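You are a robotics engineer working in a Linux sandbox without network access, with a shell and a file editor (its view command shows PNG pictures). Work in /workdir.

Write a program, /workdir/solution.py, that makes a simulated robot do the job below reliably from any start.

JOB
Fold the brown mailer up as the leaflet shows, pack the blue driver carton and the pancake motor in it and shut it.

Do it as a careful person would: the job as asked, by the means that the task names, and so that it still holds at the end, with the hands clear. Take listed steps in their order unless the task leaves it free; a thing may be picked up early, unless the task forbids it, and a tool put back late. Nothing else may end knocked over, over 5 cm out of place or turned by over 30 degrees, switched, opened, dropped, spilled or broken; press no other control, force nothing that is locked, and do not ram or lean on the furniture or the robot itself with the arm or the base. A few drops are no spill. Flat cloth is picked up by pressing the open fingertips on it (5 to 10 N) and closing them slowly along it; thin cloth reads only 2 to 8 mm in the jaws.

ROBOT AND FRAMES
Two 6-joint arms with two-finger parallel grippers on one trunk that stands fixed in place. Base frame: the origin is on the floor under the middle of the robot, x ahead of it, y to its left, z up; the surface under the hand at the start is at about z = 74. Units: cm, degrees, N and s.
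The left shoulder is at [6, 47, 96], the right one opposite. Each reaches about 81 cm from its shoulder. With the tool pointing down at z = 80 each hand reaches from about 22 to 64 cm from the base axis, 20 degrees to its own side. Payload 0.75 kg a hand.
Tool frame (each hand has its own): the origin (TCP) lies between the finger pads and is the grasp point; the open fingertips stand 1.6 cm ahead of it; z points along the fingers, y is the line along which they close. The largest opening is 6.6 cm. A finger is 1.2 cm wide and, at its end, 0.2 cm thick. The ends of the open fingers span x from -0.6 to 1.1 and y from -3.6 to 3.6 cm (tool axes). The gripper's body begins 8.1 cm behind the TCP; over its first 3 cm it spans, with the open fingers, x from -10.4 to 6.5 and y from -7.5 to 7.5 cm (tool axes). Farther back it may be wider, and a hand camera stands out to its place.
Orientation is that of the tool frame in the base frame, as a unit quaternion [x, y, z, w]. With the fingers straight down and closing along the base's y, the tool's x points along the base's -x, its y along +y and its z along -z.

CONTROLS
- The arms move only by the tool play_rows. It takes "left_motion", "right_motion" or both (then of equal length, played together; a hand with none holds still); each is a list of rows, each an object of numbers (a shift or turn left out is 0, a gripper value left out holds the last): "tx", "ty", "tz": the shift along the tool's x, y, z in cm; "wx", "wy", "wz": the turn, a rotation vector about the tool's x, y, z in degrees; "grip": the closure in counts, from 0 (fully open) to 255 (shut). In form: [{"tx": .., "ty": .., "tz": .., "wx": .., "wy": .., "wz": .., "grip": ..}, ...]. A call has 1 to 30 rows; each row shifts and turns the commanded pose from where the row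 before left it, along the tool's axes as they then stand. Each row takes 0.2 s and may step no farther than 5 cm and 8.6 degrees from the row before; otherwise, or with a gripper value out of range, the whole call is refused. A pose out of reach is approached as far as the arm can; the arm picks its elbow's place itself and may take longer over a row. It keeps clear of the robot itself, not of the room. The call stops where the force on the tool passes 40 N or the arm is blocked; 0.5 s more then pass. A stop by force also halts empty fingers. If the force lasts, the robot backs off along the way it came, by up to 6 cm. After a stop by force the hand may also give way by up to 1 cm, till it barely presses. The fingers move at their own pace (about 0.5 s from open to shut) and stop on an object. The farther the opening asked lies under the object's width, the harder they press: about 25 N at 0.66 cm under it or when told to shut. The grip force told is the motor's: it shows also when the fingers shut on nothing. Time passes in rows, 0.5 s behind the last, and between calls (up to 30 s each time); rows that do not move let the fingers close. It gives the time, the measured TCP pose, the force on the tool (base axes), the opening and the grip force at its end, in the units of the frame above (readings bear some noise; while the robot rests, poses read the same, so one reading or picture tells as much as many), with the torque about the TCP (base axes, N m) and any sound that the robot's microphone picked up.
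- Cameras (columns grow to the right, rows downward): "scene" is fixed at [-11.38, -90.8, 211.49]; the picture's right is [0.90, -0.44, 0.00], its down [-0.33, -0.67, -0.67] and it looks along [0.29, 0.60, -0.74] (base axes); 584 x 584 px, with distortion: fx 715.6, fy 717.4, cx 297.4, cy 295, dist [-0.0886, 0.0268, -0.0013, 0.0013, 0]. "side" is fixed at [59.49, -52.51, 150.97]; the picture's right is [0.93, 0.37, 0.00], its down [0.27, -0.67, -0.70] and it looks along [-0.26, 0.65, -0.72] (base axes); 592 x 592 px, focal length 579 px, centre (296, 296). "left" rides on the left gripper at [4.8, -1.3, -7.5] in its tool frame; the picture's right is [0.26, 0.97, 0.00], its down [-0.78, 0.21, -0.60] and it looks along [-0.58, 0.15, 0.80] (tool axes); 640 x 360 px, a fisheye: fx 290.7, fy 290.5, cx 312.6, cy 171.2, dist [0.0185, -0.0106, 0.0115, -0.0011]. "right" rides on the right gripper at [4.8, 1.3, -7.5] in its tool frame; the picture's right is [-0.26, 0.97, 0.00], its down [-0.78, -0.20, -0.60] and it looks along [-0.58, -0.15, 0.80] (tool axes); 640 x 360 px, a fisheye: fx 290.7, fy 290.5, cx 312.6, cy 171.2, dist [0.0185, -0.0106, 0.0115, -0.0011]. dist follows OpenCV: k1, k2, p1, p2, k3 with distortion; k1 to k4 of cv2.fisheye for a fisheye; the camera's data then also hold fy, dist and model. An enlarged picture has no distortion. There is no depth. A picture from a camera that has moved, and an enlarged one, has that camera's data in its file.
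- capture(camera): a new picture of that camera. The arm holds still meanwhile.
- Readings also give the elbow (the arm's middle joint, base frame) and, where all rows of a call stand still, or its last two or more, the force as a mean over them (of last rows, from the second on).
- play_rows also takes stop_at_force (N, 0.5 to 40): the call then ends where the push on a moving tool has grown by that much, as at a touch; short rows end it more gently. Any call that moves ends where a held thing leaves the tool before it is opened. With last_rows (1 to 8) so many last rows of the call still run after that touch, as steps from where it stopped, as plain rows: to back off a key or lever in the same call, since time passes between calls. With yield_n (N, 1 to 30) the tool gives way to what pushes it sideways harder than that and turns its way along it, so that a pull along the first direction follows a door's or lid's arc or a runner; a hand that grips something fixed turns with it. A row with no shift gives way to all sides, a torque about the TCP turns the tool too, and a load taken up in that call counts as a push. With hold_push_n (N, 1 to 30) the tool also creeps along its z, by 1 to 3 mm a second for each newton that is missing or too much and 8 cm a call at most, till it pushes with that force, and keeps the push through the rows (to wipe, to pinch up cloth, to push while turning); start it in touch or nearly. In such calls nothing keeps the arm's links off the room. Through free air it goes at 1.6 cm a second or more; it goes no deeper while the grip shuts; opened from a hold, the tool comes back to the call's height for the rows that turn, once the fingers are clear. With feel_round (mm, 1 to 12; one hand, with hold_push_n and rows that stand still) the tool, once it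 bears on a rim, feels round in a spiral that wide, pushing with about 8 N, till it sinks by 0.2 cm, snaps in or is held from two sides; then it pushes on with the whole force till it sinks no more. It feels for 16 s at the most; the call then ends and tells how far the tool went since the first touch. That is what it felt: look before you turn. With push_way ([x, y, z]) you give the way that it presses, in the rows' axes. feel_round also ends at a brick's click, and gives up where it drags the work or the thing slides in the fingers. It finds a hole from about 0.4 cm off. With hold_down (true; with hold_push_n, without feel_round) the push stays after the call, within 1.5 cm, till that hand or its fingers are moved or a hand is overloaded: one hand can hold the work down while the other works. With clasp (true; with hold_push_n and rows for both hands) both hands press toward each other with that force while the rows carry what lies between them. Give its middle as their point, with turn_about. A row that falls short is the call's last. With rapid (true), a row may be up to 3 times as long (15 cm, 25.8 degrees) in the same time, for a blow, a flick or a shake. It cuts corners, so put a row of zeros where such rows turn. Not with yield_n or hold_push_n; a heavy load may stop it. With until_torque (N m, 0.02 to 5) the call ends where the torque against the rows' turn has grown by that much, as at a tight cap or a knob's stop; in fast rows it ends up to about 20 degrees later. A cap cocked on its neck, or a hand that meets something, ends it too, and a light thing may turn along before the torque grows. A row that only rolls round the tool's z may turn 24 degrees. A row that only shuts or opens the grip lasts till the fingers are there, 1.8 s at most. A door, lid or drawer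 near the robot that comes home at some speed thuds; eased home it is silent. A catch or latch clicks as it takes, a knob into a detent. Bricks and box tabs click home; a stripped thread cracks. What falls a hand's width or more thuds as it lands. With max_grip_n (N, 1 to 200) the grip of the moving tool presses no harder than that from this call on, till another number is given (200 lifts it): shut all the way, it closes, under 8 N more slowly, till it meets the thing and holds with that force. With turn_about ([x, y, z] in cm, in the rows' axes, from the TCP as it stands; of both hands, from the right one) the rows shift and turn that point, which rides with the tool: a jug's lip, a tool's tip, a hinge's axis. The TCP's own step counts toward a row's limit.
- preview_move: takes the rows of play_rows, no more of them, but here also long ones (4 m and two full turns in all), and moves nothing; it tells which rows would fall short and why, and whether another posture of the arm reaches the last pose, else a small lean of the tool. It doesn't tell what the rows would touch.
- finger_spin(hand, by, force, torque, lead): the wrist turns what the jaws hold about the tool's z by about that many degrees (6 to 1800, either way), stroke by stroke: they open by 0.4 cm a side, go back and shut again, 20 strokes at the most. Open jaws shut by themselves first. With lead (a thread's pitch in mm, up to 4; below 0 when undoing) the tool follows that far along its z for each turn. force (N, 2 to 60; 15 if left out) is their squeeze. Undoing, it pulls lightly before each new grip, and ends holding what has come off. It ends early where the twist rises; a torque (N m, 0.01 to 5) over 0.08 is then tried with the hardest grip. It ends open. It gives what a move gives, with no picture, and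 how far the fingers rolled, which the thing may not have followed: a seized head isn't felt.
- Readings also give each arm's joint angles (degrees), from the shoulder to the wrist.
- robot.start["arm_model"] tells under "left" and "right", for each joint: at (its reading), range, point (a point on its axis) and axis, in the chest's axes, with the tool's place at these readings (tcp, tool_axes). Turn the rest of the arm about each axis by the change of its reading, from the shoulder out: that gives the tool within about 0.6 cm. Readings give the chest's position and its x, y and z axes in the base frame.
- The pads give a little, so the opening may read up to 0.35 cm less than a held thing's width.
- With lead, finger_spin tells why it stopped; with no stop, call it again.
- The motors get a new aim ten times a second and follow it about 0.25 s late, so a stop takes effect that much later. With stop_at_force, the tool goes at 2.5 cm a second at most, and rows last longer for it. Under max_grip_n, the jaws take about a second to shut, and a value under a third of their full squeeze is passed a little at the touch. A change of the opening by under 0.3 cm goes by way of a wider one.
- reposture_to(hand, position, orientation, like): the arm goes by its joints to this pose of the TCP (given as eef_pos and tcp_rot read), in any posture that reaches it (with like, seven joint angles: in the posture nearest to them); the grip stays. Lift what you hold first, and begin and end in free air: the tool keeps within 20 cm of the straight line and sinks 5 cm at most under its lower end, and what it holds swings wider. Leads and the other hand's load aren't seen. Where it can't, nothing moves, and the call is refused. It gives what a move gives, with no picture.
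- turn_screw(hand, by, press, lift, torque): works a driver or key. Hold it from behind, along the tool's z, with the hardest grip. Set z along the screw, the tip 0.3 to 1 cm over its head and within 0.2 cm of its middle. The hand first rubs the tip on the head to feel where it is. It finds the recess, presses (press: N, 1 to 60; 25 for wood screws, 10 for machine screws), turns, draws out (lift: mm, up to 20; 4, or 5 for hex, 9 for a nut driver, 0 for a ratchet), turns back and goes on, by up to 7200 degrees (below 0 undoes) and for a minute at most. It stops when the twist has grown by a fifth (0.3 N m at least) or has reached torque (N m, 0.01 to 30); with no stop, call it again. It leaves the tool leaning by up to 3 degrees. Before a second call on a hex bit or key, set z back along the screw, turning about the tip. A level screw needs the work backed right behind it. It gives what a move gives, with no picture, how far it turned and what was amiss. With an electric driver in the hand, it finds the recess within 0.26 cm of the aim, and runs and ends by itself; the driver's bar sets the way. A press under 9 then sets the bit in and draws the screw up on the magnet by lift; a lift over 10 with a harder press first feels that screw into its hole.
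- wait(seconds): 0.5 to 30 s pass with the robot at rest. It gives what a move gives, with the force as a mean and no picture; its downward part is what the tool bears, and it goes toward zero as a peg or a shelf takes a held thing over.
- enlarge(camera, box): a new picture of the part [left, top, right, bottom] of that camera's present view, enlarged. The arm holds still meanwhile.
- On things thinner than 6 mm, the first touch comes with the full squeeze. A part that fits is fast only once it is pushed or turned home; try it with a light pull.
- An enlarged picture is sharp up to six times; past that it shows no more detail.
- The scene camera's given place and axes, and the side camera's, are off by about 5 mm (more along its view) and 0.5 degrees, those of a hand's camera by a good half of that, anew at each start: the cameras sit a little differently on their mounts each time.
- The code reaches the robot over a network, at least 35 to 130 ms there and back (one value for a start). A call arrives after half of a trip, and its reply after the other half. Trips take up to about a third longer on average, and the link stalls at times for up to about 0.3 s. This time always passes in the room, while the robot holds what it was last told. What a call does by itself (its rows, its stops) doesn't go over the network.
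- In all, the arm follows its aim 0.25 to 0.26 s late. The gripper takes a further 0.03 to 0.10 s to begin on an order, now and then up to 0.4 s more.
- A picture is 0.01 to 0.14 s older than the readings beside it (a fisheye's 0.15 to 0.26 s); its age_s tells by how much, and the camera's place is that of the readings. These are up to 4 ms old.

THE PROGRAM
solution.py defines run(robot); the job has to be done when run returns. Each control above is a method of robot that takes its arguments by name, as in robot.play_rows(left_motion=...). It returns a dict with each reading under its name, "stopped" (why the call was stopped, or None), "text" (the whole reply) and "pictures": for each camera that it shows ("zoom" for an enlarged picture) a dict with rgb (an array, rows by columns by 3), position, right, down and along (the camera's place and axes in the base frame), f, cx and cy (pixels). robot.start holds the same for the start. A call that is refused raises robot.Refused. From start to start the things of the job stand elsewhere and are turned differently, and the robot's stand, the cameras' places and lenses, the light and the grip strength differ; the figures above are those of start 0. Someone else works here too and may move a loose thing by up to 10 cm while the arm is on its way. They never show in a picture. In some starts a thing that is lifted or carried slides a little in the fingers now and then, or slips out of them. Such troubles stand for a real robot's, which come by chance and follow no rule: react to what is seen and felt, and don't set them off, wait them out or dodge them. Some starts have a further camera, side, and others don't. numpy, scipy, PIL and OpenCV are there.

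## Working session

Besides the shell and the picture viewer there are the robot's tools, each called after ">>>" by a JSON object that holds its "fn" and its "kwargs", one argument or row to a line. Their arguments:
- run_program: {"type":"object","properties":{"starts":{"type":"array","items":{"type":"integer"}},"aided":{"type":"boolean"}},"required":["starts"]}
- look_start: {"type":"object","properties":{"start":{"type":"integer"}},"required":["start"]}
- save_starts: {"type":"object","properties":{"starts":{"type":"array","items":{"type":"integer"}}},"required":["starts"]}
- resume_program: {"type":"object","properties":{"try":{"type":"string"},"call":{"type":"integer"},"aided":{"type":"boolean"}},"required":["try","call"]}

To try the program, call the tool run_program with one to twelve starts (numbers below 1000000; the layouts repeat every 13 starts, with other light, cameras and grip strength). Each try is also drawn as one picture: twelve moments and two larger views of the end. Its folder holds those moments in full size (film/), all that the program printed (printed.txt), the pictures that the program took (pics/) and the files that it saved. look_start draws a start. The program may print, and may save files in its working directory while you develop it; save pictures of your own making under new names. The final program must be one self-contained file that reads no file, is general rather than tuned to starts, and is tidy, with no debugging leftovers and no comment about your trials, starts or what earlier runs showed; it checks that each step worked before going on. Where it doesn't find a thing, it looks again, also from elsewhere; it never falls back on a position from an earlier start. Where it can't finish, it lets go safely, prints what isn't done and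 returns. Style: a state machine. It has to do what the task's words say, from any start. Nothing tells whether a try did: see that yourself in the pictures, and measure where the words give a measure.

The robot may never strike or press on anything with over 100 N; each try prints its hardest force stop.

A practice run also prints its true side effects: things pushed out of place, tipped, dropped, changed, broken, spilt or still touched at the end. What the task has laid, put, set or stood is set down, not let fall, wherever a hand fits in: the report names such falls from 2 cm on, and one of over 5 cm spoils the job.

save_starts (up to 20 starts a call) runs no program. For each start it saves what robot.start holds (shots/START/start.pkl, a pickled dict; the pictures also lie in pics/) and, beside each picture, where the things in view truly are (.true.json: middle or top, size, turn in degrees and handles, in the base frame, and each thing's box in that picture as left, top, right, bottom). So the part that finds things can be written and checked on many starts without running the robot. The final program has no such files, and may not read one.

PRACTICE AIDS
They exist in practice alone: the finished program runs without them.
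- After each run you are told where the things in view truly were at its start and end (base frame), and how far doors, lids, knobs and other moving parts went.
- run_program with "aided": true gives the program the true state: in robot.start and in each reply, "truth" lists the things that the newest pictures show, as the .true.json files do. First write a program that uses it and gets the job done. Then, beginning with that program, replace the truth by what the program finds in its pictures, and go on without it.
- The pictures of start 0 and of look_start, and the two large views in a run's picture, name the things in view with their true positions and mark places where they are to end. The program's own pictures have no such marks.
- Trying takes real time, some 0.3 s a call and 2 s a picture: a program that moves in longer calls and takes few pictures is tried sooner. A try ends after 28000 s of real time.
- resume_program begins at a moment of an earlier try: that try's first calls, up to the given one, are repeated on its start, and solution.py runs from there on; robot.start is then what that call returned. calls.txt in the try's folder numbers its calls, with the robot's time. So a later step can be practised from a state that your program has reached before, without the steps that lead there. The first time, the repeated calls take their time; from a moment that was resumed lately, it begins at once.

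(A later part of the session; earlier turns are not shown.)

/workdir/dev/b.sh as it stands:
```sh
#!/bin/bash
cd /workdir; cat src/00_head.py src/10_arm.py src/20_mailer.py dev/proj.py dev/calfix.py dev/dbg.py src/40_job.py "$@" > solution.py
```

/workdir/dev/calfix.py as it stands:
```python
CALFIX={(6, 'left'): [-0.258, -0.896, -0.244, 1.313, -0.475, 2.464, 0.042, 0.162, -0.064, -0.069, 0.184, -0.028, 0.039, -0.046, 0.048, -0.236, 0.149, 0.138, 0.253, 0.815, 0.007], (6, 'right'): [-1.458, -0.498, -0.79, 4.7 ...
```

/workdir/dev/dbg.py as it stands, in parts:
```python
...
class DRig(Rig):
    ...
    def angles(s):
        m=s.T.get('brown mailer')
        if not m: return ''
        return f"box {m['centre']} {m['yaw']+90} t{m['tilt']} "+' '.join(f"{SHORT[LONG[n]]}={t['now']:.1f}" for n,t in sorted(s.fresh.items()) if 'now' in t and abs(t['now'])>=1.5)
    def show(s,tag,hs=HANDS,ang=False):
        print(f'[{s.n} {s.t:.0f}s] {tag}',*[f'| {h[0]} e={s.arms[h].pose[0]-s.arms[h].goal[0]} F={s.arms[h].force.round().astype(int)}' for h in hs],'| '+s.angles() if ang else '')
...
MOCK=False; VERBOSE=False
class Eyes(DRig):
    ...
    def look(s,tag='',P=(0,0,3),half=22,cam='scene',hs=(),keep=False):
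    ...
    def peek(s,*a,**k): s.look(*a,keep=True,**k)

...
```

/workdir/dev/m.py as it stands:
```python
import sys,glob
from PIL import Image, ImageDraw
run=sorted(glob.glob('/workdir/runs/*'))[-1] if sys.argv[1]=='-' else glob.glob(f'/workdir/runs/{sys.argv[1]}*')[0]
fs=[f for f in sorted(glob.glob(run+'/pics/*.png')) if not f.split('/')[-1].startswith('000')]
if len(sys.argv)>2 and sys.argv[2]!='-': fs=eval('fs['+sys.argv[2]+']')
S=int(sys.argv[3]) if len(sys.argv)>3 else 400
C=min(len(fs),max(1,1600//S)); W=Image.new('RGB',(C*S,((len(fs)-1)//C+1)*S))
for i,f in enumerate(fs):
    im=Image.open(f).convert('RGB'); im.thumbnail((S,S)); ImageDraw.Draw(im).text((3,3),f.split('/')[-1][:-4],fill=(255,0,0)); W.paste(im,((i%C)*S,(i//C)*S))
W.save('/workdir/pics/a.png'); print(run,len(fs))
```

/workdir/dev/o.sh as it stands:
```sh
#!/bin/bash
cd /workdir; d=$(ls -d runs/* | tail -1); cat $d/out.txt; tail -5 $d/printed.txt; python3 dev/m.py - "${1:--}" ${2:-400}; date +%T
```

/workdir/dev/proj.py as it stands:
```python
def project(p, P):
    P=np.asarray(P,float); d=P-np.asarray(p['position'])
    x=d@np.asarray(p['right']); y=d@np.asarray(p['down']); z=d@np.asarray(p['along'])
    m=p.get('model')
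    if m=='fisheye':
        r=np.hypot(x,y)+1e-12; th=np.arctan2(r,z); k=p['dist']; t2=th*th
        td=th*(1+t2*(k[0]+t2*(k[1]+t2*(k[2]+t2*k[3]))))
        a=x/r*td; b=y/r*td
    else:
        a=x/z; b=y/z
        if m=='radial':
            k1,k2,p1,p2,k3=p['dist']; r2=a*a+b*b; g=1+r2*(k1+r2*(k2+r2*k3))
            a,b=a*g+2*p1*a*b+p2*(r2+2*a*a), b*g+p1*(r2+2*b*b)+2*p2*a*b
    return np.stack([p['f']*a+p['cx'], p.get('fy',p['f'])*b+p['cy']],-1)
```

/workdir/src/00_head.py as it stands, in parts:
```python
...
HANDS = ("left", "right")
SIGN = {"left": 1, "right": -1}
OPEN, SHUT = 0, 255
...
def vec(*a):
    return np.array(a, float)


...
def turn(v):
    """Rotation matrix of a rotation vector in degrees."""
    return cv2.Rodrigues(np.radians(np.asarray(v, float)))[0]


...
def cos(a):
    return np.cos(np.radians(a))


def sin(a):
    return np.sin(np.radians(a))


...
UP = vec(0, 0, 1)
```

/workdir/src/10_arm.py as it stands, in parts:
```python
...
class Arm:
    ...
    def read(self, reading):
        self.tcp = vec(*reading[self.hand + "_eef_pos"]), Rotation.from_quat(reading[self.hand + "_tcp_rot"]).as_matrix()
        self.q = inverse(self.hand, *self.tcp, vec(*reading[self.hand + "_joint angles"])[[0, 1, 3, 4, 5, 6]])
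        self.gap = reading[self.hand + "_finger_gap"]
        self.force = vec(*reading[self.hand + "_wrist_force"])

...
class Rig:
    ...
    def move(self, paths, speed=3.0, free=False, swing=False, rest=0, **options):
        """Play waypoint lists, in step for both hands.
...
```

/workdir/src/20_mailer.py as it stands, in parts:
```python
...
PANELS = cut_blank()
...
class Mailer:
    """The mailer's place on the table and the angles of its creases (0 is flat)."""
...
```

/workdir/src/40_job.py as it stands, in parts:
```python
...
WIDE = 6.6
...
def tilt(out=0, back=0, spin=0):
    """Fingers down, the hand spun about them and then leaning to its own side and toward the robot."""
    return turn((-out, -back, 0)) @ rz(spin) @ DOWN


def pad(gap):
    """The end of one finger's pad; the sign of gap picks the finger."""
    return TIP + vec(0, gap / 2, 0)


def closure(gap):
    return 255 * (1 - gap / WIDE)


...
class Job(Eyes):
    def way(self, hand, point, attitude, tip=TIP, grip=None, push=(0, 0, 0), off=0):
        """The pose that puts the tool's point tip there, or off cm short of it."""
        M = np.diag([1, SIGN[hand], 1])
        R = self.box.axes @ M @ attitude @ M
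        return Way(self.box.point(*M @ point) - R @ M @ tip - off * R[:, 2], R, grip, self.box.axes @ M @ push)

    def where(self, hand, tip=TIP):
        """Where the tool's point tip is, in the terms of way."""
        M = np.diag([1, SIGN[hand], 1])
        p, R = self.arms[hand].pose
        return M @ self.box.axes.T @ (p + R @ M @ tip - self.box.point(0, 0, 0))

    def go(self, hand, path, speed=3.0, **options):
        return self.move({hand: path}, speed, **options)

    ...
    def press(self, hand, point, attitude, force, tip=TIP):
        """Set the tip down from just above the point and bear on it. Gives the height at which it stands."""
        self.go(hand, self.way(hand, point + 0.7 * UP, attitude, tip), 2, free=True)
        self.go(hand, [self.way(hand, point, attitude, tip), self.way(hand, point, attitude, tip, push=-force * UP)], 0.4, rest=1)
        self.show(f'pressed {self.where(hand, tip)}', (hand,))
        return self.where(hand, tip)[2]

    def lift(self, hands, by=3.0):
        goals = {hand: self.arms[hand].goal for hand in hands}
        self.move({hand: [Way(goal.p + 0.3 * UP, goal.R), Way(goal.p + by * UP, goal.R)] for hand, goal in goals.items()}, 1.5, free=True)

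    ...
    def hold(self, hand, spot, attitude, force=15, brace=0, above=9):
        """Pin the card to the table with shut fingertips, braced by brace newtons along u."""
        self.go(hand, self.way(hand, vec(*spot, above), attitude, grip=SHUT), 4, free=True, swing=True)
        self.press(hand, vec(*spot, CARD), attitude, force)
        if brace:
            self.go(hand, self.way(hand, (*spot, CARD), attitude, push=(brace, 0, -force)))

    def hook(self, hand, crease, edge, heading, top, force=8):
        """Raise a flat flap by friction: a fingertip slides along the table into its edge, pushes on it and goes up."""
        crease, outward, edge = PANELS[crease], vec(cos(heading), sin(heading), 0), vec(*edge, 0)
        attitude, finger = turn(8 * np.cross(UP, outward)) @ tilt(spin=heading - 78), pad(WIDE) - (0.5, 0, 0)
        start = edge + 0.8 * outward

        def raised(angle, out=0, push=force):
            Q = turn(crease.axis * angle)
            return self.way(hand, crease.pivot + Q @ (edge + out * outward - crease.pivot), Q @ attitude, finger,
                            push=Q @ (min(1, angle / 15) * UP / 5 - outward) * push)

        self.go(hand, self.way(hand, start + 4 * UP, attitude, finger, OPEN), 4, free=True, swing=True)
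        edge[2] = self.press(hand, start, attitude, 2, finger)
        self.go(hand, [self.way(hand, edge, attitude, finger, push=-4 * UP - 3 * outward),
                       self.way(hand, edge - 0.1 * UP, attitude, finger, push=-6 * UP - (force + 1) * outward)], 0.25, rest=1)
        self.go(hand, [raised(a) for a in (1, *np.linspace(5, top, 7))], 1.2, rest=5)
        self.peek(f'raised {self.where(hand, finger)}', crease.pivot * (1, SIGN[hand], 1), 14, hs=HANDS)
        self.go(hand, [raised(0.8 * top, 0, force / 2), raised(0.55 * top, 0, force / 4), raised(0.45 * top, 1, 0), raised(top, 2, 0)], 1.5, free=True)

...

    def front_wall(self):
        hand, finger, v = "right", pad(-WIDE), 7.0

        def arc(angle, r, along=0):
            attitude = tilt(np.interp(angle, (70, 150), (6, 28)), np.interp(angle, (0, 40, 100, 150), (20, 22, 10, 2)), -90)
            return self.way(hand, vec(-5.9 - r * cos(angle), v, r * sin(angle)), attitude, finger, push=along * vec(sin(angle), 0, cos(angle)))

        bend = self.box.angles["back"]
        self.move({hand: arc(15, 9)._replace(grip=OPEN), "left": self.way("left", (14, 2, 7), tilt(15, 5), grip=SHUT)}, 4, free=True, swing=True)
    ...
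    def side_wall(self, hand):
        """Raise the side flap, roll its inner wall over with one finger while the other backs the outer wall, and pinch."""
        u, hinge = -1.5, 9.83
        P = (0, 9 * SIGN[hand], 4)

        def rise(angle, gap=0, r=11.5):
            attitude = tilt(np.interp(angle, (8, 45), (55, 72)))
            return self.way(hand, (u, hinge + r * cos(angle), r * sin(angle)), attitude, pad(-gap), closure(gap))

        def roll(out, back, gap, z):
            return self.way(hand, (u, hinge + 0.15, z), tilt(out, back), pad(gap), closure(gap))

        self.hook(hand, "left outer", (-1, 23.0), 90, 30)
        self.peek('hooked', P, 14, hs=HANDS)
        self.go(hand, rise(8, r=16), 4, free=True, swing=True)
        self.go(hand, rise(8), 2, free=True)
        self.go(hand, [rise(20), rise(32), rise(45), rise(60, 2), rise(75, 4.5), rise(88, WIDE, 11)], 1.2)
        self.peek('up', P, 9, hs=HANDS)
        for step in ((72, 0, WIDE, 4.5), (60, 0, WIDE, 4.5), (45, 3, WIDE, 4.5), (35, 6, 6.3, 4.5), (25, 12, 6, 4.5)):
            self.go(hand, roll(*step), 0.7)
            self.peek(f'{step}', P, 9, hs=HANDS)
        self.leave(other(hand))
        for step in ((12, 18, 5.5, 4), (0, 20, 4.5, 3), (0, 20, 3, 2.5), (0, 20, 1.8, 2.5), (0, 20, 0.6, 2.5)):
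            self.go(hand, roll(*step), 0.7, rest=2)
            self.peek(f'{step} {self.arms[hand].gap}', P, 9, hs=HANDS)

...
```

>>> {"fn": "resume_program", "kwargs": {
  "try": "049_start7",
  "call": 124,
  "aided": true
}}

```text
start 7: the program crashed; ended at 258 s after 14 calls; force stops 1, the hardest at 40 N; side effects: none; picture: runs/052_start7/film.png
truly, at the start (base frame, cm): brown mailer middle [30.1, 9.2, 74.1], turned -80.0 degrees; blue driver carton middle [46.9, 43.0, 74.9], turned -20.0 degrees; brown mailer inside top [30.5, 9.3, 74.3], turned -80.0 degrees; pancake motor middle [35.3, -25.2, 74.9], turned -84.0 degrees; brown mailer left lid wing middle [45.8, 23.3, 74.1], turned to 0.0 degrees (shut 90.0, open 0.0); brown mailer right outer wall middle [32.4, -3.6, 74.1], turned to -0.0 degrees (shut 90.0, open 0.0); brown mailer right front ear middle [23.5, -4.3, 74.1], turned to -0.0 degrees (shut 90.0, open 0.0); brown mailer right wall top middle [33.0, -7.0, 74.1], turned to 0.0 degrees (shut 90.0, open 0.0); brown mailer left back ear middle [36.7, 22.7, 74.1], turned to 0.0 degrees (shut 90.0, open 0.0); brown mailer right inner wall middle [33.7, -10.4, 74.1], turned to 0.0 degrees (shut 90.0, open 0.0); brown mailer front wall middle [21.2, 7.6, 74.1], turned to 0.0 degrees (shut 90.0, open 0.0); brown mailer right back ear middle [41.0, -1.1, 74.1], turned to 0.0 degrees (shut 90.0, open 0.0); brown mailer left inner wall middle [26.5, 28.8, 74.1], turned to 0.0 degrees (shut 90.0, open 0.0); brown mailer left wall top middle [27.2, 25.4, 74.1], turned to 0.0 degrees (shut 90.0, open 0.0); brown mailer back wall middle [39.0, 10.8, 74.1], turned to -0.0 degrees (shut 90.0, open 0.0); brown mailer left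 outer wall middle [27.8, 22.0, 74.1], turned to -0.0 degrees (shut 90.0, open 0.0)
truly, at the end (base frame, cm): brown mailer middle [35.6, 1.0, 74.1], turned -89.0 degrees; blue driver carton middle [46.9, 43.0, 74.9], turned -20.0 degrees; brown mailer inside top [36.0, 1.0, 74.3], turned -89.0 degrees; pancake motor middle [35.1, -42.9, 74.9], turned -84.0 degrees; brown mailer left inner wall middle [35.3, 20.9, 74.2], turned to -0.0 degrees (shut 90.0, open 0.0); brown mailer left wall top middle [35.3, 17.5, 74.2], turned to -0.1 degrees (shut 90.0, open 0.0); brown mailer front wall middle [28.5, 0.9, 77.1], turned to 68.6 degrees (shut 90.0, open 0.0); brown mailer left outer wall middle [35.4, 14.0, 74.2], turned to 0.2 degrees (shut 90.0, open 0.0); brown mailer back wall middle [42.5, 1.1, 77.1], turned to 70.7 degrees (shut 90.0, open 0.0); brown mailer right outer wall middle [35.7, -12.0, 74.2], turned to 0.1 degrees (shut 90.0, open 0.0); brown mailer right front ear middle [28.7, -11.2, 76.9], turned to -0.9 degrees (shut 90.0, open 0.0); brown mailer left front ear middle [30.9, 10.4, 77.9], turned to 89.5 degrees (shut 90.0, open 0.0); brown mailer left back ear middle [39.8, 10.7, 77.9], turned to 86.4 degrees (shut 90.0, open 0.0); brown mailer right back ear middle [42.7, -11.0, 77.0], turned to -1.0 degrees (shut 90.0, open 0.0); brown mailer right wall top middle [35.8, -15.5, 74.2], turned to -0.1 degrees (shut 90.0, open 0.0); brown mailer lid middle [45.1, 1.1, 85.6], turned to 3.4 degrees (shut 90.0, open 0.0)
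truly, parts that move: brown mailer left lid wing turns from 90 (shut) to 0 (open) degrees: 0 at the start, 0 to 1.1 on the way, 1 at the end; brown mailer right outer wall turns from 90 (shut) to 0 (open) degrees: -0 at the start, -0 to 0.1 on the way, 0.1 at the end; brown mailer right front ear turns from 90 (shut) to 0 (open) degrees: -0 at the start, -0.9 to -0 on the way, -0.9 at the end; brown mailer right wall top turns from 90 (shut) to 0 (open) degrees: 0 at the start, -0.1 to 0 on the way, -0.1 at the end; brown mailer left back ear turns from 90 (shut) to 0 (open) degrees: 0 at the start, 0 to 86.5 on the way, 86.4 at the end; brown mailer right inner wall turns from 90 (shut) to 0 (open) degrees: 0 at the start, 0 to 0.1 on the way, 0.1 at the end; brown mailer front wall turns from 90 (shut) to 0 (open) degrees: 0 at the start, 0 to 68.6 on the way, 68.6 at the end; brown mailer right back ear turns from 90 (shut) to 0 (open) degrees: 0 at the start, -1 to 0 on the way, -1 at the end
Traceback (most recent call last):
  File "solution.py", line 721, in run
    self.go(hand, [raised(a)], 1.2); L(a)
    ~~~~~~~^^^^^^^^^^^^^^^^^^^^^^^^
  File "solution.py", line 497, in go
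    return self.move({hand: path}, speed, **options)
           ~~~~~~~~~^^^^^^^^^^^^^^^^^^^^^^^^^^^^^^^^
  File "solution.py", line 413, in move
    s.swinging=k.get('swing',False); return Rig.move(s,*a,**k)
                                            ~~~~~~~~^^^^^^^^^^
  File "solution.py", line 293, in move
    raise Trouble(reply["stopped"])
<run_path>.Trouble: stopped in row 1 (right hand): the force on the tool passed its limit at 40 N (the readings are from after the stop); the commanded pose is now the measured one
```

```bash
cd /workdir && dev/o.sh 2:8 530
```

```text
[1 238s] start | box [35.4, 0.9, 74.1] 0.0 t0 Lbe=86.5 Lfe=89.6
[5 249s] pressed [-1.2   1.93  0.45] | r e=[-0.01  0.07  0.15] F=[-4 -7 21] 
[8 254s] pressed [-1.27 23.76  0.05] | l e=[-0.24 -0.04  0.05] F=[ 0  0 13] 
[9 254s] down [-1.27 23.76  0.05] | l e=[-0.24 -0.04  0.05] F=[ 0  0 13] | box [35.5, 1.1, 74.1] 0.0 t0 B=71.0 F=68.6 Lbe=86.5 Lfe=89.6 lid=3.4
[11 256s] 3 [-1.26 23.79  0.03] | l e=[-0.2   0.76 -0.08] F=[-10  14  16] | box [35.5, 1.1, 74.1] 0.0 t0 B=71.0 F=68.6 Lbe=86.5 Lfe=89.6 lid=3.4
[13 257s] 9 [-1.22 23.74  0.05] | l e=[-0.12  0.71  0.03] F=[-9 19 22] | box [35.5, 1.1, 74.1] 0.0 t0 B=71.0 F=68.6 Lbe=86.5 Lfe=89.6 lid=3.4
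STOP 14 stopped in row 1 (right hand): the force on the tool passed its limit at 40 N (the readings are from after the
    s.swinging=k.get('swing',False); return Rig.move(s,*a,**k)
                                            ~~~~~~~~^^^^^^^^^^
  File "solution.py", line 293, in move
    raise Trouble(reply["stopped"])
<run_path>.Trouble: stopped in row 1 (right hand): the force on the tool passed its limit at 40 N (the readings are from after the stop); the commanded pose is now the measured one
/workdir/runs/052_start7 3
21:56:15
```

View /workdir/pics/a.png

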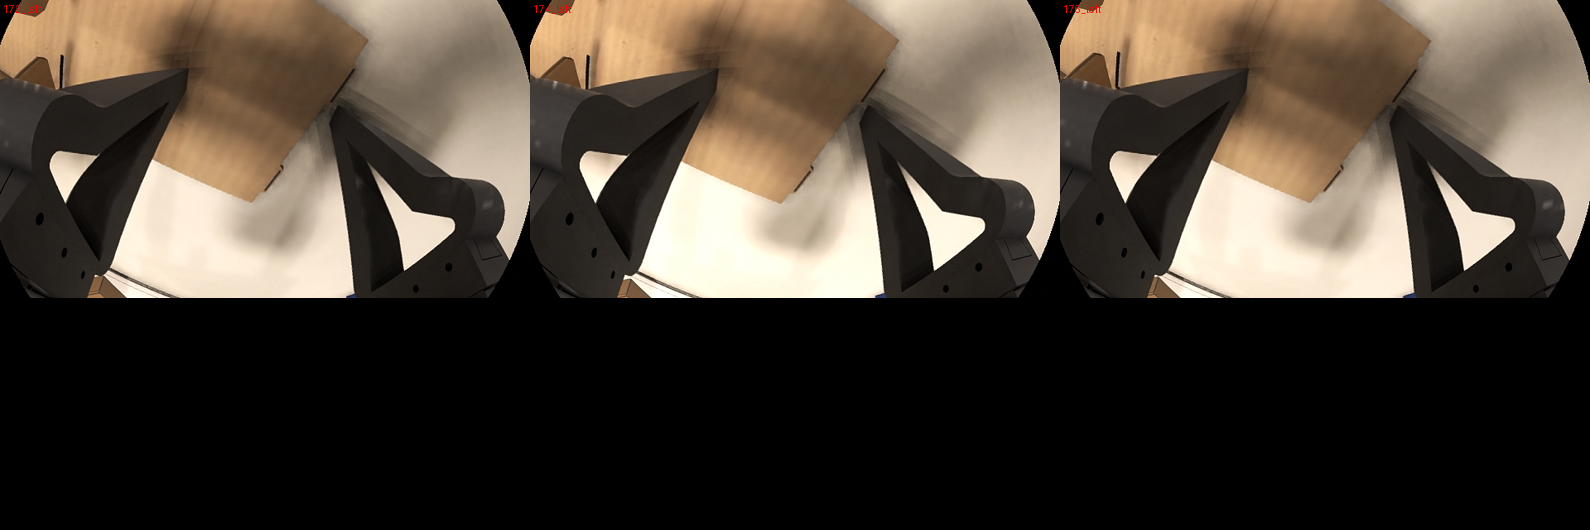

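```bash
cd /workdir && python3 - <<'EOF'
s=open('src/40_job.py').read()
a=s.index("        self.go(hand, [self.way(hand, edge, attitude, finger, push=-4 * UP - 3 * outward)"); b=s.index("        self.go(hand, [raised(a) for a in (1,")
s=s[:a]+'''        self.go(hand, [self.way(hand, edge, attitude, finger, push=-down * UP - inward * outward)
                       for down, inward in ((1, 2), (3, force), (0, force))], 0.1, rest=1)
        self.show(f'at edge {self.where(hand, finger)}')
'''+s[b:]
open('src/40_job.py','w').write(s)
EOF
cat > dev/r.py <<'EOF'

def run(robot):
    j=Job(robot); j.look('start',(0,4,3),10)
    if MOCK:
        j.box=Mailer(35,0,0,{'front':70,'back':72,'lid':4,'left front ear':88,'left back ear':88})
        j.move({'left':j.way('left',(3,15,4),tilt(63,0,-72),grip=SHUT),'right':j.way('right',(-1.2,15,12),tilt(20,4,90))},swing=True)
    j.moving={'left outer','left top','left inner'}
    j.go('left',j.way('left',(-1,24,10),tilt(8,0,12)),4,free=True,swing=True)
    j.hold('right',(-1.2, 2), tilt(20, 4, 90), 12, above=11)
    j.side_wall('left')
EOF
dev/b.sh dev/r.py
```

```text
(no output)
```

>>> {"fn": "resume_program", "kwargs": {
  "try": "049_start7",
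  "call": 124,
  "aided": true
}}

```text
start 7: the program ran to its end; ended at 293 s after 38 calls; force stops 0; side effects: none; picture: runs/053_start7/film.png
truly, at the start (base frame, cm): brown mailer middle [30.1, 9.2, 74.1], turned -80.0 degrees; blue driver carton middle [46.9, 43.0, 74.9], turned -20.0 degrees; brown mailer inside top [30.5, 9.3, 74.3], turned -80.0 degrees; pancake motor middle [35.3, -25.2, 74.9], turned -84.0 degrees; brown mailer left lid wing middle [45.8, 23.3, 74.1], turned to 0.0 degrees (shut 90.0, open 0.0); brown mailer right outer wall middle [32.4, -3.6, 74.1], turned to -0.0 degrees (shut 90.0, open 0.0); brown mailer right front ear middle [23.5, -4.3, 74.1], turned to -0.0 degrees (shut 90.0, open 0.0); brown mailer right wall top middle [33.0, -7.0, 74.1], turned to 0.0 degrees (shut 90.0, open 0.0); brown mailer left back ear middle [36.7, 22.7, 74.1], turned to 0.0 degrees (shut 90.0, open 0.0); brown mailer right inner wall middle [33.7, -10.4, 74.1], turned to 0.0 degrees (shut 90.0, open 0.0); brown mailer front wall middle [21.2, 7.6, 74.1], turned to 0.0 degrees (shut 90.0, open 0.0); brown mailer right back ear middle [41.0, -1.1, 74.1], turned to 0.0 degrees (shut 90.0, open 0.0); brown mailer left inner wall middle [26.5, 28.8, 74.1], turned to 0.0 degrees (shut 90.0, open 0.0); brown mailer left wall top middle [27.2, 25.4, 74.1], turned to 0.0 degrees (shut 90.0, open 0.0); brown mailer back wall middle [39.0, 10.8, 74.1], turned to -0.0 degrees (shut 90.0, open 0.0); brown mailer left outer wall middle [27.8, 22.0, 74.1], turned to -0.0 degrees (shut 90.0, open 0.0)
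truly, at the end (base frame, cm): brown mailer middle [35.5, 0.8, 74.1], turned -89.0 degrees; blue driver carton middle [46.9, 43.0, 74.9], turned -20.0 degrees; brown mailer inside top [35.9, 0.8, 74.3], turned -89.0 degrees; pancake motor middle [35.1, -42.9, 74.9], turned -84.0 degrees; brown mailer left front ear middle [30.8, 10.3, 77.9], turned to 87.6 degrees (shut 90.0, open 0.0); brown mailer left outer wall middle [35.3, 13.8, 74.1], turned to -0.0 degrees (shut 90.0, open 0.0); brown mailer left back ear middle [39.8, 10.5, 77.9], turned to 86.4 degrees (shut 90.0, open 0.0); brown mailer left wall top middle [35.3, 17.3, 74.2], turned to 3.3 degrees (shut 90.0, open 0.0); brown mailer left inner wall middle [35.2, 20.7, 74.3], turned to -1.5 degrees (shut 90.0, open 0.0); brown mailer front wall middle [28.5, 0.7, 77.1], turned to 68.7 degrees (shut 90.0, open 0.0); brown mailer back wall middle [42.4, 0.9, 77.1], turned to 71.0 degrees (shut 90.0, open 0.0); brown mailer left lid wing middle [44.8, 11.9, 85.7], turned to 1.0 degrees (shut 90.0, open 0.0); brown mailer right inner wall middle [35.8, -19.1, 74.2], turned to 0.1 degrees (shut 90.0, open 0.0); brown mailer right wall top middle [35.7, -15.7, 74.2], turned to -0.1 degrees (shut 90.0, open 0.0); brown mailer lid middle [45.0, 0.9, 85.6], turned to 3.4 degrees (shut 90.0, open 0.0); brown mailer right front ear middle [28.6, -11.4, 76.9], turned to -0.9 degrees (shut 90.0, open 0.0)
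truly, parts that move: brown mailer left lid wing turns from 90 (shut) to 0 (open) degrees: 0 at the start, 0 to 1.1 on the way, 1 at the end; brown mailer right outer wall turns from 90 (shut) to 0 (open) degrees: -0 at the start, -0 to -0 on the way, 0 at the end; brown mailer right front ear turns from 90 (shut) to 0 (open) degrees: -0 at the start, -0.9 to -0 on the way, -0.9 at the end; brown mailer right wall top turns from 90 (shut) to 0 (open) degrees: 0 at the start, -0.1 to 0 on the way, -0.1 at the end; brown mailer left back ear turns from 90 (shut) to 0 (open) degrees: 0 at the start, 0 to 86.5 on the way, 86.4 at the end; brown mailer right inner wall turns from 90 (shut) to 0 (open) degrees: 0 at the start, 0 to 0.1 on the way, 0.1 at the end; brown mailer front wall turns from 90 (shut) to 0 (open) degrees: 0 at the start, 0 to 68.7 on the way, 68.7 at the end; brown mailer right back ear turns from 90 (shut) to 0 (open) degrees: 0 at the start, -1 to 0 on the way, -1 at the end
```

```bash
cd /workdir && dev/o.sh 3:
```

```text
[1 238s] start | box [35.4, 0.9, 74.1] 0.0 t0 Lbe=86.5 Lfe=89.6
[5 249s] pressed [-1.24  1.86  0.46] | r e=[-0.04  0.13  0.16] F=[-3 -6 19] 
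[8 254s] pressed [-1.19 23.74  0.06] | l e=[-0.17 -0.06  0.07] F=[ 1  0 12] 
[9 258s] at edge [-0.99 22.99  0.05] | l e=[-0.04 -0.03 -0.03] F=[-3 11  5] | r e=[-0.02  0.13  0.15] F=[-4 -7 20] 
[11 262s] raised [-1.89 19.71  6.58] | l e=[-0.98 -1.5   0.02] F=[-4  4  2] | r e=[-0.02  0.15  0.16] F=[-3 -6 20] | box [35.5, 1.0, 74.1] 0.0 t0 B=71.0 F=68.6 Lbe=86.5 Lfe=89.6 Li=-1.6 Lt=3.2
[13 264s] hooked | l e=[-0.03  0.04  0.07] F=[-5  6  2] | r e=[-0.02  0.15  0.16] F=[-3 -6 20] | box [35.5, 1.0, 74.1] 0.0 t0 B=71.0 F=68.6 Lbe=86.5 Lfe=89.6 Li=-1.6 Lt=3.2
[17 274s] up | l e=[-0.01  0.05 -0.11] F=[-3  2  4] | r e=[-0.01  0.17  0.16] F=[-3 -6 20] | box [35.5, 1.0, 74.1] 0.0 t0 B=71.0 F=68.6 Lbe=86.5 Lfe=89.6 Li=-1.6 Lt=3.3
[19 276s] (72, 0, 6.6, 4.5) | l e=[-0.02  0.05 -0.06] F=[-5  4  4] | r e=[-0.01  0.17  0.16] F=[-2 -5 20] | box [35.5, 1.0, 74.1] 0.0 t0 B=71.0 F=68.6 Lbe=86.5 Lfe=89.6 Li=-1.6 Lt=3.3
[21 277s] (60, 0, 6.6, 4.5) | l e=[-0.05  0.03  0.12] F=[ 0  1 -7] | r e=[-0.01  0.17  0.16] F=[-3 -5 20] | box [35.5, 1.0, 74.1] 0.0 t0 B=71.0 F=68.6 Lbe=86.5 Lfe=89.6 Li=-1.6 Lt=3.3
[23 278s] (45, 3, 6.6, 4.5) | l e=[-0.02 -0.04  0.06] F=[ 0  0 -6] | r e=[-0.01  0.17  0.16] F=[-2 -5 20] | box [35.5, 1.0, 74.1] 0.0 t0 B=71.0 F=68.6 Lbe=86.5 Lfe=89.6 Li=-1.6 Lt=3.3
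[25 280s] (35, 6, 6.3, 4.5) | l e=[-0.02 -0.    0.04] F=[ 1  0 -6] | r e=[-0.01  0.18  0.16] F=[-3 -4 20] | box [35.5, 1.0, 74.1] 0.0 t0 B=71.0 F=68.6 Lbe=86.5 Lfe=89.6 Li=-1.6 Lt=3.3
[27 281s] (25, 12, 6, 4.5) | l e=[-0.1  -0.09 -0.06] F=[-3  5  2] | r e=[-0.01  0.18  0.16] F=[-2 -4 20] | box [35.5, 1.0, 74.1] 0.0 t0 B=71.0 F=68.6 Lbe=86.5 Lfe=89.6 Li=-1.6 Lt=3.3
[30 287s] (12, 18, 5.5, 4) 5.5 | l e=[-0.11 -0.04 -0.07] F=[-3  6  2] | r e=[-0.23 -0.01 -0.06] F=[ 6  4 -4] | box [35.5, 0.9, 74.1] 1.0 t0 B=71.0 F=68.6 Lbe=86.5 Lfe=89.8 Li=-1.5 Lt=3.3 lid=3.4
[32 288s] (0, 20, 4.5, 3) 4.51 | l e=[-0.04 -0.01 -0.02] F=[-3  7  2] | r e=[-0.25 -0.03 -0.06] F=[ 6  4 -4] | box [35.5, 0.9, 74.1] 1.0 t0 B=71.0 F=68.6 Lbe=86.4 Lfe=89.8 Li=-1.5 Lt=3.3 lid=3.4
[34 290s] (0, 20, 3, 2.5) 3.02 | l e=[-0.06 -0.13  0.1 ] F=[ 4 -8 -4] | r e=[-0.27 -0.04 -0.05] F=[ 5  3 -4] | box [35.5, 0.8, 74.1] 1.0 t0 B=71.0 F=68.6 Lbe=86.4 Lfe=89.8 Li=-1.5 Lt=3.3 lid=3.4
[36 291s] (0, 20, 1.8, 2.5) 1.79 | l e=[-0.02 -0.07  0.02] F=[ 4 -9 -5] | r e=[-0.28 -0.04 -0.05] F=[ 5  3 -3] | box [35.5, 0.8, 74.1] 1.0 t0 B=71.0 F=68.7 Lbe=86.4 Lfe=89.8 Li=-1.5 Lt=3.3 lid=3.4
[38 293s] (0, 20, 0.6, 2.5) 0.61 | l e=[-0.07 -0.08  0.08] F=[ 4 -7 -4] | r e=[-0.3  -0.04 -0.07] F=[ 4  3 -4] | box [35.5, 0.8, 74.1] 1.0 t0 B=71.0 F=68.7 Lbe=86.4 Lfe=87.6 Li=-1.5 Lt=3.3 lid=3.4
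/workdir/runs/053_start7 12
21:58:55
```

View /workdir/pics/a.png

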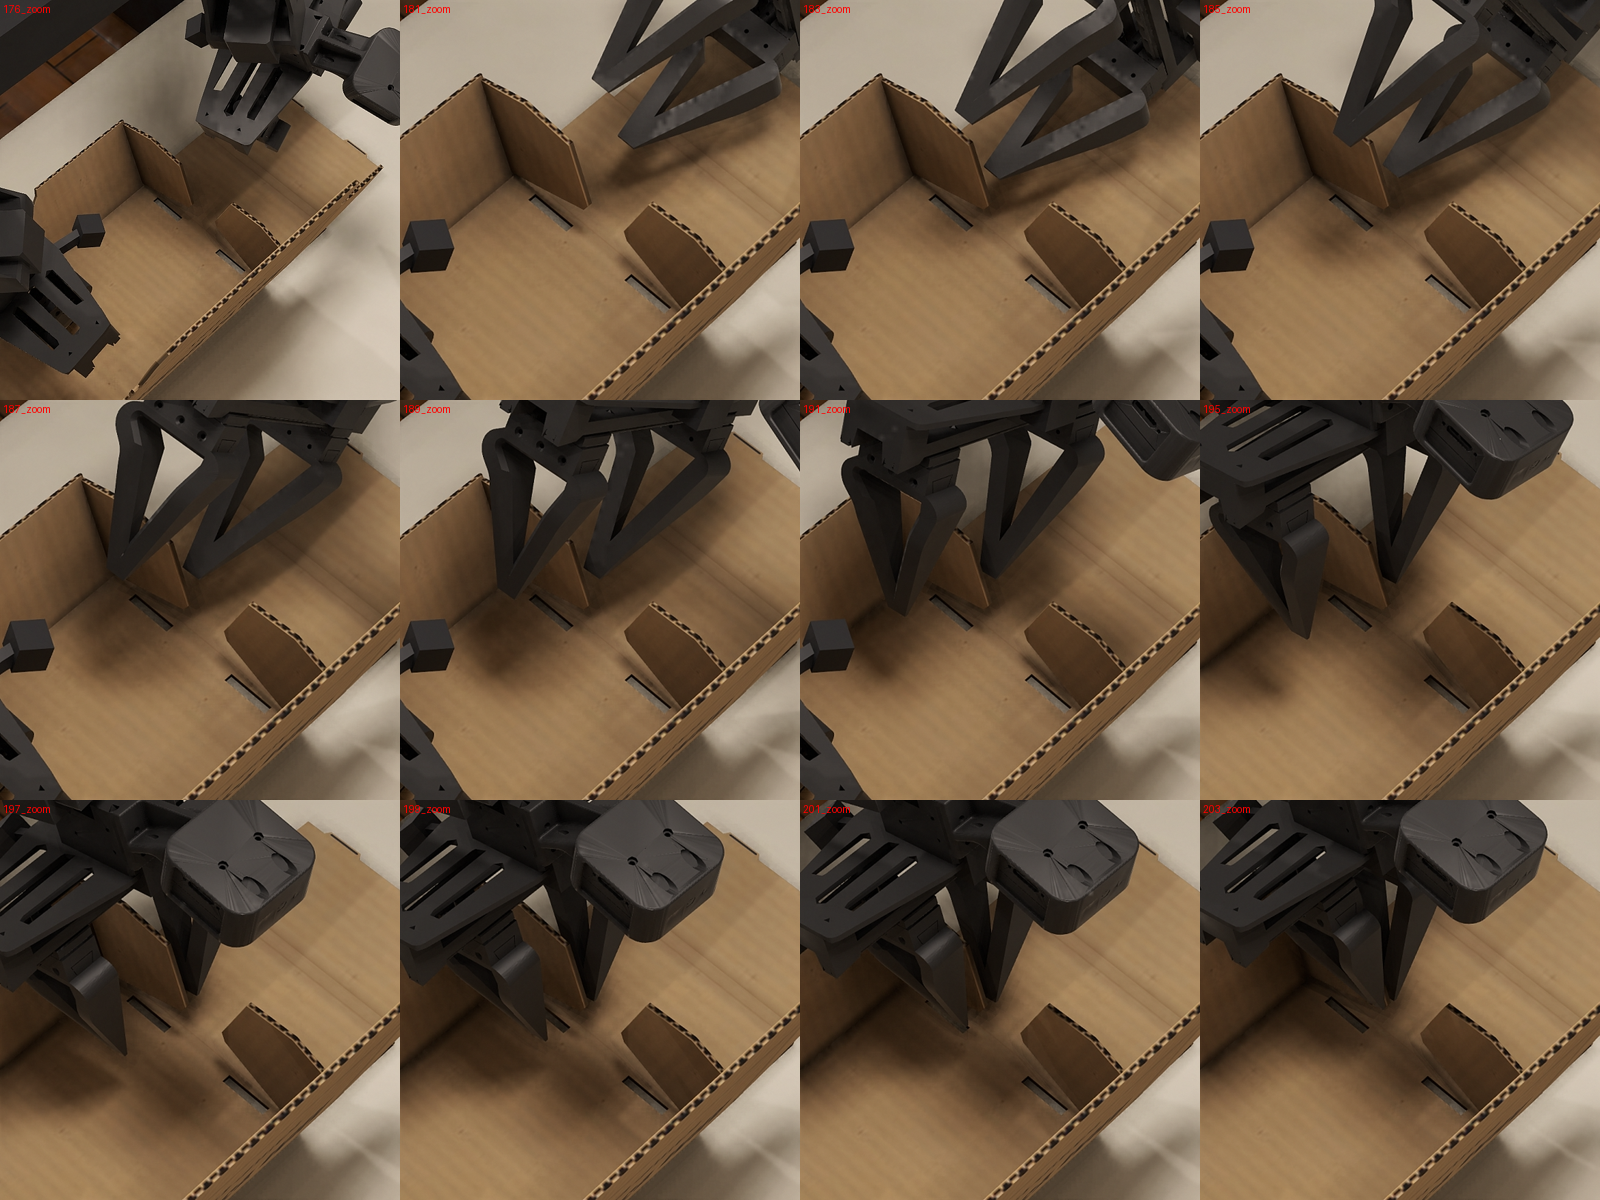

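```bash
cd /workdir && tail -32 runs/053_start7/calls.txt | head -4; grep -n "" runs/053_start7/calls.txt | sed -n 122,136p; cat > dev/r.py <<'EOF'

def run(robot):
    j=Job(robot); j.look('start',(0,4,3),10)
    j.moving={'left outer','left top','left inner'}
    j.go('left',j.way('left',(-1,24,10),tilt(8,0,12)),4,free=True,swing=True)
    j.hold('right',(-1.2, 2), tilt(20, 4, 90), 12, above=11)
    self=j; hand='left'; heading=90; force=8
    crease, outward, edge = PANELS['left outer'], vec(cos(heading), sin(heading), 0), vec(-1,23, 0)
    attitude, finger = turn(8 * np.cross(UP, outward)) @ tilt(spin=heading - 78), pad(WIDE) - (0.5, 0, 0)
    start = edge + 0.8 * outward
    def raised(angle, out=0, push=force):
        Q = turn(crease.axis * angle)
        return self.way(hand, crease.pivot + Q @ (edge + out * outward - crease.pivot), Q @ attitude, finger,
                        push=Q @ (min(1, angle / 15) * UP / 5 - outward) * push)
    L=lambda t: j.peek(f'{t} {j.where(hand,finger)}',(0,22,0),4,hs=['left'],cam='left')
    self.go(hand, self.way(hand, start + 4 * UP, attitude, finger, OPEN), 4, free=True, swing=True)
    edge[2] = self.press(hand, start, attitude, 2, finger); L('down')
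    self.go(hand, [self.way(hand, edge, attitude, finger, push=-down * UP - inward * outward)
                       for down, inward in ((1, 2), (3, force), (0, force))], 0.1, rest=1); L('edge')
    for a in (1,2,3,4,5,6,8,10):
        self.go(hand, [raised(a)], .2); L(a)
EOF
sed -i "s/abs(t\['now'\])>=1.5/abs(t['now'])>=(1.5 if n.split()[-1] in ('ear','wing') else .6)/" dev/dbg.py; dev/b.sh dev/r.py
```

```text
131 252.2 s play_rows
132 253.6 s play_rows
133 258.3 s play_rows
134 261.5 s play_rows
122:122 235.5 s enlarge
123:123 238.4 s play_rows
124:124 238.1 s enlarge
125:125 238.3 s capture
126:126 243.3 s play_rows
127:127 245.3 s play_rows
128:128 247.5 s play_rows
129:129 249.3 s play_rows
130:130 250.8 s play_rows
131:131 252.2 s play_rows
132:132 253.6 s play_rows
133:133 258.3 s play_rows
134:134 261.5 s play_rows
135:135 261.6 s enlarge
136:136 264.1 s play_rows
```

>>> {"fn": "resume_program", "kwargs": {
  "try": "049_start7",
  "call": 124,
  "aided": true
}}

```text
start 7: the program ran to its end; ended at 266 s after 27 calls; force stops 0; side effects: spares box is still touched; spares box left inner is still touched; picture: runs/054_start7/film.png
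truly, at the start (base frame, cm): brown mailer middle [30.1, 9.2, 74.1], turned -80.0 degrees; blue driver carton middle [46.9, 43.0, 74.9], turned -20.0 degrees; brown mailer inside top [30.5, 9.3, 74.3], turned -80.0 degrees; pancake motor middle [35.3, -25.2, 74.9], turned -84.0 degrees; brown mailer left lid wing middle [45.8, 23.3, 74.1], turned to 0.0 degrees (shut 90.0, open 0.0); brown mailer right outer wall middle [32.4, -3.6, 74.1], turned to -0.0 degrees (shut 90.0, open 0.0); brown mailer right front ear middle [23.5, -4.3, 74.1], turned to -0.0 degrees (shut 90.0, open 0.0); brown mailer right wall top middle [33.0, -7.0, 74.1], turned to 0.0 degrees (shut 90.0, open 0.0); brown mailer left back ear middle [36.7, 22.7, 74.1], turned to 0.0 degrees (shut 90.0, open 0.0); brown mailer right inner wall middle [33.7, -10.4, 74.1], turned to 0.0 degrees (shut 90.0, open 0.0); brown mailer front wall middle [21.2, 7.6, 74.1], turned to 0.0 degrees (shut 90.0, open 0.0); brown mailer right back ear middle [41.0, -1.1, 74.1], turned to 0.0 degrees (shut 90.0, open 0.0); brown mailer left inner wall middle [26.5, 28.8, 74.1], turned to 0.0 degrees (shut 90.0, open 0.0); brown mailer left wall top middle [27.2, 25.4, 74.1], turned to 0.0 degrees (shut 90.0, open 0.0); brown mailer back wall middle [39.0, 10.8, 74.1], turned to -0.0 degrees (shut 90.0, open 0.0); brown mailer left outer wall middle [27.8, 22.0, 74.1], turned to -0.0 degrees (shut 90.0, open 0.0)
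truly, at the end (base frame, cm): brown mailer middle [35.4, 1.0, 74.1], turned -90.0 degrees; blue driver carton middle [46.9, 43.0, 74.9], turned -20.0 degrees; brown mailer inside top [35.8, 1.0, 74.3], turned -90.0 degrees; pancake motor middle [35.1, -42.9, 74.9], turned -84.0 degrees; brown mailer left inner wall middle [35.3, 20.7, 75.4], turned to 9.4 degrees (shut 90.0, open 0.0); brown mailer left wall top middle [35.3, 17.4, 74.3], turned to 9.5 degrees (shut 90.0, open 0.0); brown mailer front wall middle [28.4, 0.9, 77.1], turned to 68.6 degrees (shut 90.0, open 0.0); brown mailer left outer wall middle [35.3, 14.0, 74.2], turned to 0.9 degrees (shut 90.0, open 0.0); brown mailer back wall middle [42.4, 1.0, 77.1], turned to 71.0 degrees (shut 90.0, open 0.0); brown mailer right outer wall middle [35.6, -12.0, 74.2], turned to 0.0 degrees (shut 90.0, open 0.0); brown mailer left front ear middle [30.8, 10.4, 77.9], turned to 89.6 degrees (shut 90.0, open 0.0); brown mailer left back ear middle [39.8, 10.6, 77.9], turned to 86.5 degrees (shut 90.0, open 0.0); brown mailer right front ear middle [28.5, -11.2, 76.9], turned to -0.9 degrees (shut 90.0, open 0.0); brown mailer right back ear middle [42.5, -11.1, 77.0], turned to -1.0 degrees (shut 90.0, open 0.0); brown mailer right wall top middle [35.6, -15.5, 74.2], turned to -0.1 degrees (shut 90.0, open 0.0); brown mailer lid middle [44.9, 1.0, 85.6], turned to 3.4 degrees (shut 90.0, open 0.0)
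truly, parts that move: brown mailer left lid wing turns from 90 (shut) to 0 (open) degrees: 0 at the start, 0 to 1.1 on the way, 1.1 at the end; brown mailer right outer wall turns from 90 (shut) to 0 (open) degrees: -0 at the start, -0 to -0 on the way, 0 at the end; brown mailer right front ear turns from 90 (shut) to 0 (open) degrees: -0 at the start, -0.9 to -0 on the way, -0.9 at the end; brown mailer right wall top turns from 90 (shut) to 0 (open) degrees: 0 at the start, -0.1 to 0 on the way, -0.1 at the end; brown mailer left back ear turns from 90 (shut) to 0 (open) degrees: 0 at the start, 0 to 86.5 on the way, 86.5 at the end; brown mailer right inner wall turns from 90 (shut) to 0 (open) degrees: 0 at the start, 0 to 0.1 on the way, 0.1 at the end; brown mailer front wall turns from 90 (shut) to 0 (open) degrees: 0 at the start, 0 to 68.6 on the way, 68.6 at the end; brown mailer right back ear turns from 90 (shut) to 0 (open) degrees: 0 at the start, -1 to 0 on the way, -1 at the end
```

```bash
cd /workdir && dev/o.sh 3:12 530
```

```text
[1 238s] start | box [35.4, 0.9, 74.1] 0.0 t0 Lbe=86.5 Lfe=89.6
[5 249s] pressed [-1.16  1.85  0.48] | r e=[0.04 0.14 0.18] F=[-4 -6 21] 
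[8 253s] pressed [-1.13 23.79  0.05] | l e=[-0.13 -0.01  0.05] F=[ 1  0 13] 
[9 253s] down [-1.13 23.79  0.05] | l e=[-0.13 -0.01  0.05] F=[ 1  0 13] | box [35.4, 1.0, 74.1] 0.0 t0 B=71.0 F=68.6 Lbe=86.5 Lfe=89.6 lid=3.5
[11 258s] edge [-1.06 22.99  0.07] | l e=[-0.09 -0.03 -0.  ] F=[-4 11  4] | box [35.4, 1.0, 74.1] 1.0 t0 B=71.0 F=68.6 Lbe=86.5 Lfe=89.6 lid=3.5
[13 259s] 1 [-1.05 22.99  0.23] | l e=[-0.06 -0.01 -0.05] F=[-3 11 -1] | box [35.4, 1.0, 74.1] 1.0 t0 B=71.0 F=68.6 Lbe=86.5 Lfe=89.6 Lo=0.7 lid=3.4
[15 260s] 2 [-1.02 22.99  0.43] | l e=[-0.03 -0.   -0.08] F=[-3  9 -5] | box [35.4, 1.0, 74.1] 1.0 t0 B=71.0 F=68.6 Lbe=86.5 Lfe=89.6 Lo=1.6 lid=3.4
[17 261s] 3 [-1.02 22.98  0.71] | l e=[-0.03 -0.01 -0.05] F=[-1  9 -6] | box [35.4, 1.0, 74.1] 0.0 t0 B=71.0 F=68.6 Lbe=86.5 Lfe=89.6 Li=0.6 Lo=2.1 Lt=0.8 lid=3.4
[19 262s] 4 [-1.04 22.97  0.86] | l e=[-0.04  0.01 -0.1 ] F=[-1  9 -5] | box [35.4, 1.0, 74.1] 0.0 t0 B=71.0 F=68.6 Lbe=86.5 Lfe=89.6 Li=1.3 Lo=2.1 Lt=1.5 lid=3.4
[21 263s] 5 [-1.   22.97  1.12] | l e=[ 0.    0.02 -0.08] F=[-1  8 -4] | box [35.4, 1.0, 74.1] 0.0 t0 B=71.0 F=68.6 Lbe=86.5 Lfe=89.6 Li=2.3 Lo=2.1 Lt=2.5 lid=3.4
[23 264s] 6 [-1.03 22.93  1.41] | l e=[-0.05  0.01 -0.01] F=[-5 11  2] | box [35.4, 1.0, 74.1] 0.0 t0 B=71.0 F=68.6 Lbe=86.5 Lfe=89.6 Li=3.8 Lo=2.1 Lt=3.9 lid=3.4
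[25 265s] 8 [-1.01 22.82  1.89] | l e=[-0.01 -0.04  0.02] F=[-6 13  3] | box [35.4, 1.0, 74.1] 0.0 t0 B=71.0 F=68.6 Lbe=86.5 Lfe=89.6 Li=7.0 Lo=1.1 Lt=7.1 lid=3.4
[27 266s] 10 [-1.01 22.64  2.4 ] | l e=[-0.02 -0.14  0.08] F=[-6 13  4] | box [35.4, 1.0, 74.1] 0.0 t0 B=71.0 F=68.6 Lbe=86.5 Lfe=89.6 Li=9.4 Lo=0.9 Lt=9.5 lid=3.4
/workdir/runs/054_start7 9
22:00:45
```

```bash
cd /workdir && python3 - <<'EOF'
s=open('src/40_job.py').read()
a=s.index("    def hook("); b=s.index("    def front_wall")
s=s[:a]+'''    def hook(self, hand, pivot, axis, edge, heading, follow, force=8):
        """Start a flat flap by friction: a fingertip slides along the table into its edge, pushes on it and goes up.

        Gives the poses along the flap's arc, in which the hand turns with it for follow degrees.
        """
        pivot, outward, edge = vec(*pivot, 0), vec(cos(heading), sin(heading), 0), vec(*edge, 0)
        attitude, finger = turn(8 * np.cross(UP, outward)) @ tilt(spin=heading - 78), pad(WIDE) - (0.5, 0, 0)
        start = edge + 0.8 * outward

        def raised(angle, out=0, push=force):
            Q = turn(axis * angle)
            return self.way(hand, pivot + Q @ (edge + out * outward - pivot), turn(axis * min(angle, follow)) @ attitude, finger,
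                            push=Q @ (min(1, angle / 15) * UP / 5 - outward) * push)

        self.go(hand, self.way(hand, start + 4 * UP, attitude, finger, OPEN), 4, free=True, swing=True)
        edge[2] = self.press(hand, start, attitude, 2, finger)
        self.go(hand, [self.way(hand, edge, attitude, finger, push=-down * UP - inward * outward)
                       for down, inward in ((1, 2), (3, force), (0, force))], 0.12, rest=1)
        self.show(f'at edge {self.where(hand, finger)}')
        self.go(hand, raised(np.degrees(2 / np.linalg.norm(np.cross(axis, edge - pivot)))), 0.15)
        self.show(f'started {self.where(hand, finger)}')
        return raised

    def crease_back(self):
        self.hold("right", (0, -0.5), tilt(25, 14), 15, brace=3)
        top = 42
        raised = self.hook("left", (5.9, 0), PANELS["back"].axis, (22.65, 9.9), 19.5, top)
        self.go("left", [raised(a) for a in np.linspace(11, top, 7)], 0.8, rest=5)
        self.go("left", [raised(0.8 * top, 0, 4), raised(0.55 * top, 0, 2), raised(0.45 * top, 1, 0), raised(top, 2, 0)], 1.5, free=True)
        self.lift(["right"], 8)
        self.look('creased')

'''+s[b:]
a=s.index("        def rise(angle"); b=s.index("        def roll(")
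s=s[:a]+'''        def rise(v, z, out, gap=0):
            return self.way(hand, (u, v, z), tilt(out), pad(-gap), closure(gap))

'''+s[b:]
a=s.index('''        self.hook(hand, "left outer"'''); b=s.index("        self.peek('up'")
s=s[:a]+'''        raised = self.hook(hand, (0, 16.48), vec(1, 0, 0), (-1, 23.0), 90, 12)
        self.go(hand, [raised(25, 0, 6), raised(35, -0.8, 3), raised(52, -2, 1), raised(68, -2.5, 1)], 0.5, rest=8)
        self.peek('hooked', (0, 18 * SIGN[hand], 4), 10, hs=HANDS)
        self.go(hand, [raised(45, -2, 0), raised(25, 0, 0), raised(25, 3, 0), raised(50, 6, 0)], 1.5, free=True)
        self.peek('let go', (0, 18 * SIGN[hand], 4), 10, hs=HANDS)
        self.go(hand, rise(26, 6, 50), 4, free=True, swing=True)
        self.go(hand, [rise(24, 1.6, 50), rise(21.5, 1.2, 50)], 2, free=True)
        self.go(hand, [rise(18.7, 1.4, 50), rise(17.6, 3.6, 55), rise(16.2, 5.8, 58, 3)], 0.8)
        self.peek('half', (0, 15 * SIGN[hand], 4), 10, hs=HANDS)
        self.go(hand, [rise(13.5, 8.2, 58, WIDE), rise(10, 9.8, 58, WIDE)], 1)
'''+s[b:]
s=s.replace("((72, 0, WIDE, 4.5), (60, 0, WIDE, 4.5), (45,","((58, 0, WIDE, 4.5), (45,")
open('src/40_job.py','w').write(s)
EOF
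cat > dev/r.py <<'EOF'

def run(robot):
    j=Job(robot); j.look('start',(0,4,3),10)
    if MOCK:
        j.box=Mailer(35,0,0,{'front':70,'back':72,'lid':4,'left front ear':88,'left back ear':88})
        j.move({'left':j.way('left',(3,15,4),tilt(63,0,-72),grip=SHUT),'right':j.way('right',(-1.2,15,12),tilt(20,4,90))},swing=True)
    j.moving={'left outer','left top','left inner'}
    j.go('left',j.way('left',(-1,24,10),tilt(8,0,12)),4,free=True,swing=True)
    j.hold('right',(-1.2, 2), tilt(20, 4, 90), 12, above=11)
    j.side_wall('left')
EOF
dev/b.sh dev/r.py;  python3 dev/mock.py | grep -v '^\['
```

```text
11 side_wall:678 [50 32 97 -3 54 64] l d405-left wing 0.1
12 side_wall:680 [ 44  18 108  -3  57  58] l d405-left wing 0.2
20 side_wall:689 [ 53  25 112  19  17  36] l -jointstep -17.3
22 side_wall:693 [ 59  28 106 -20  28  75] l -jointstep -13.9
23 side_wall:693 [ 62  34  97 -27  42  82] l fingers-left front ear 0.6
24 side_wall:693 [ 62  34  99 -28  40  82] l fingers-left front ear 0.2
25 side_wall:693 [ 62  33 101 -28  40  82] l fingers-left front ear 0.6
26 side_wall:693 [ 61  33 102 -28  39  83] l fingers-left front ear 0.5
time 62 calls 26
```

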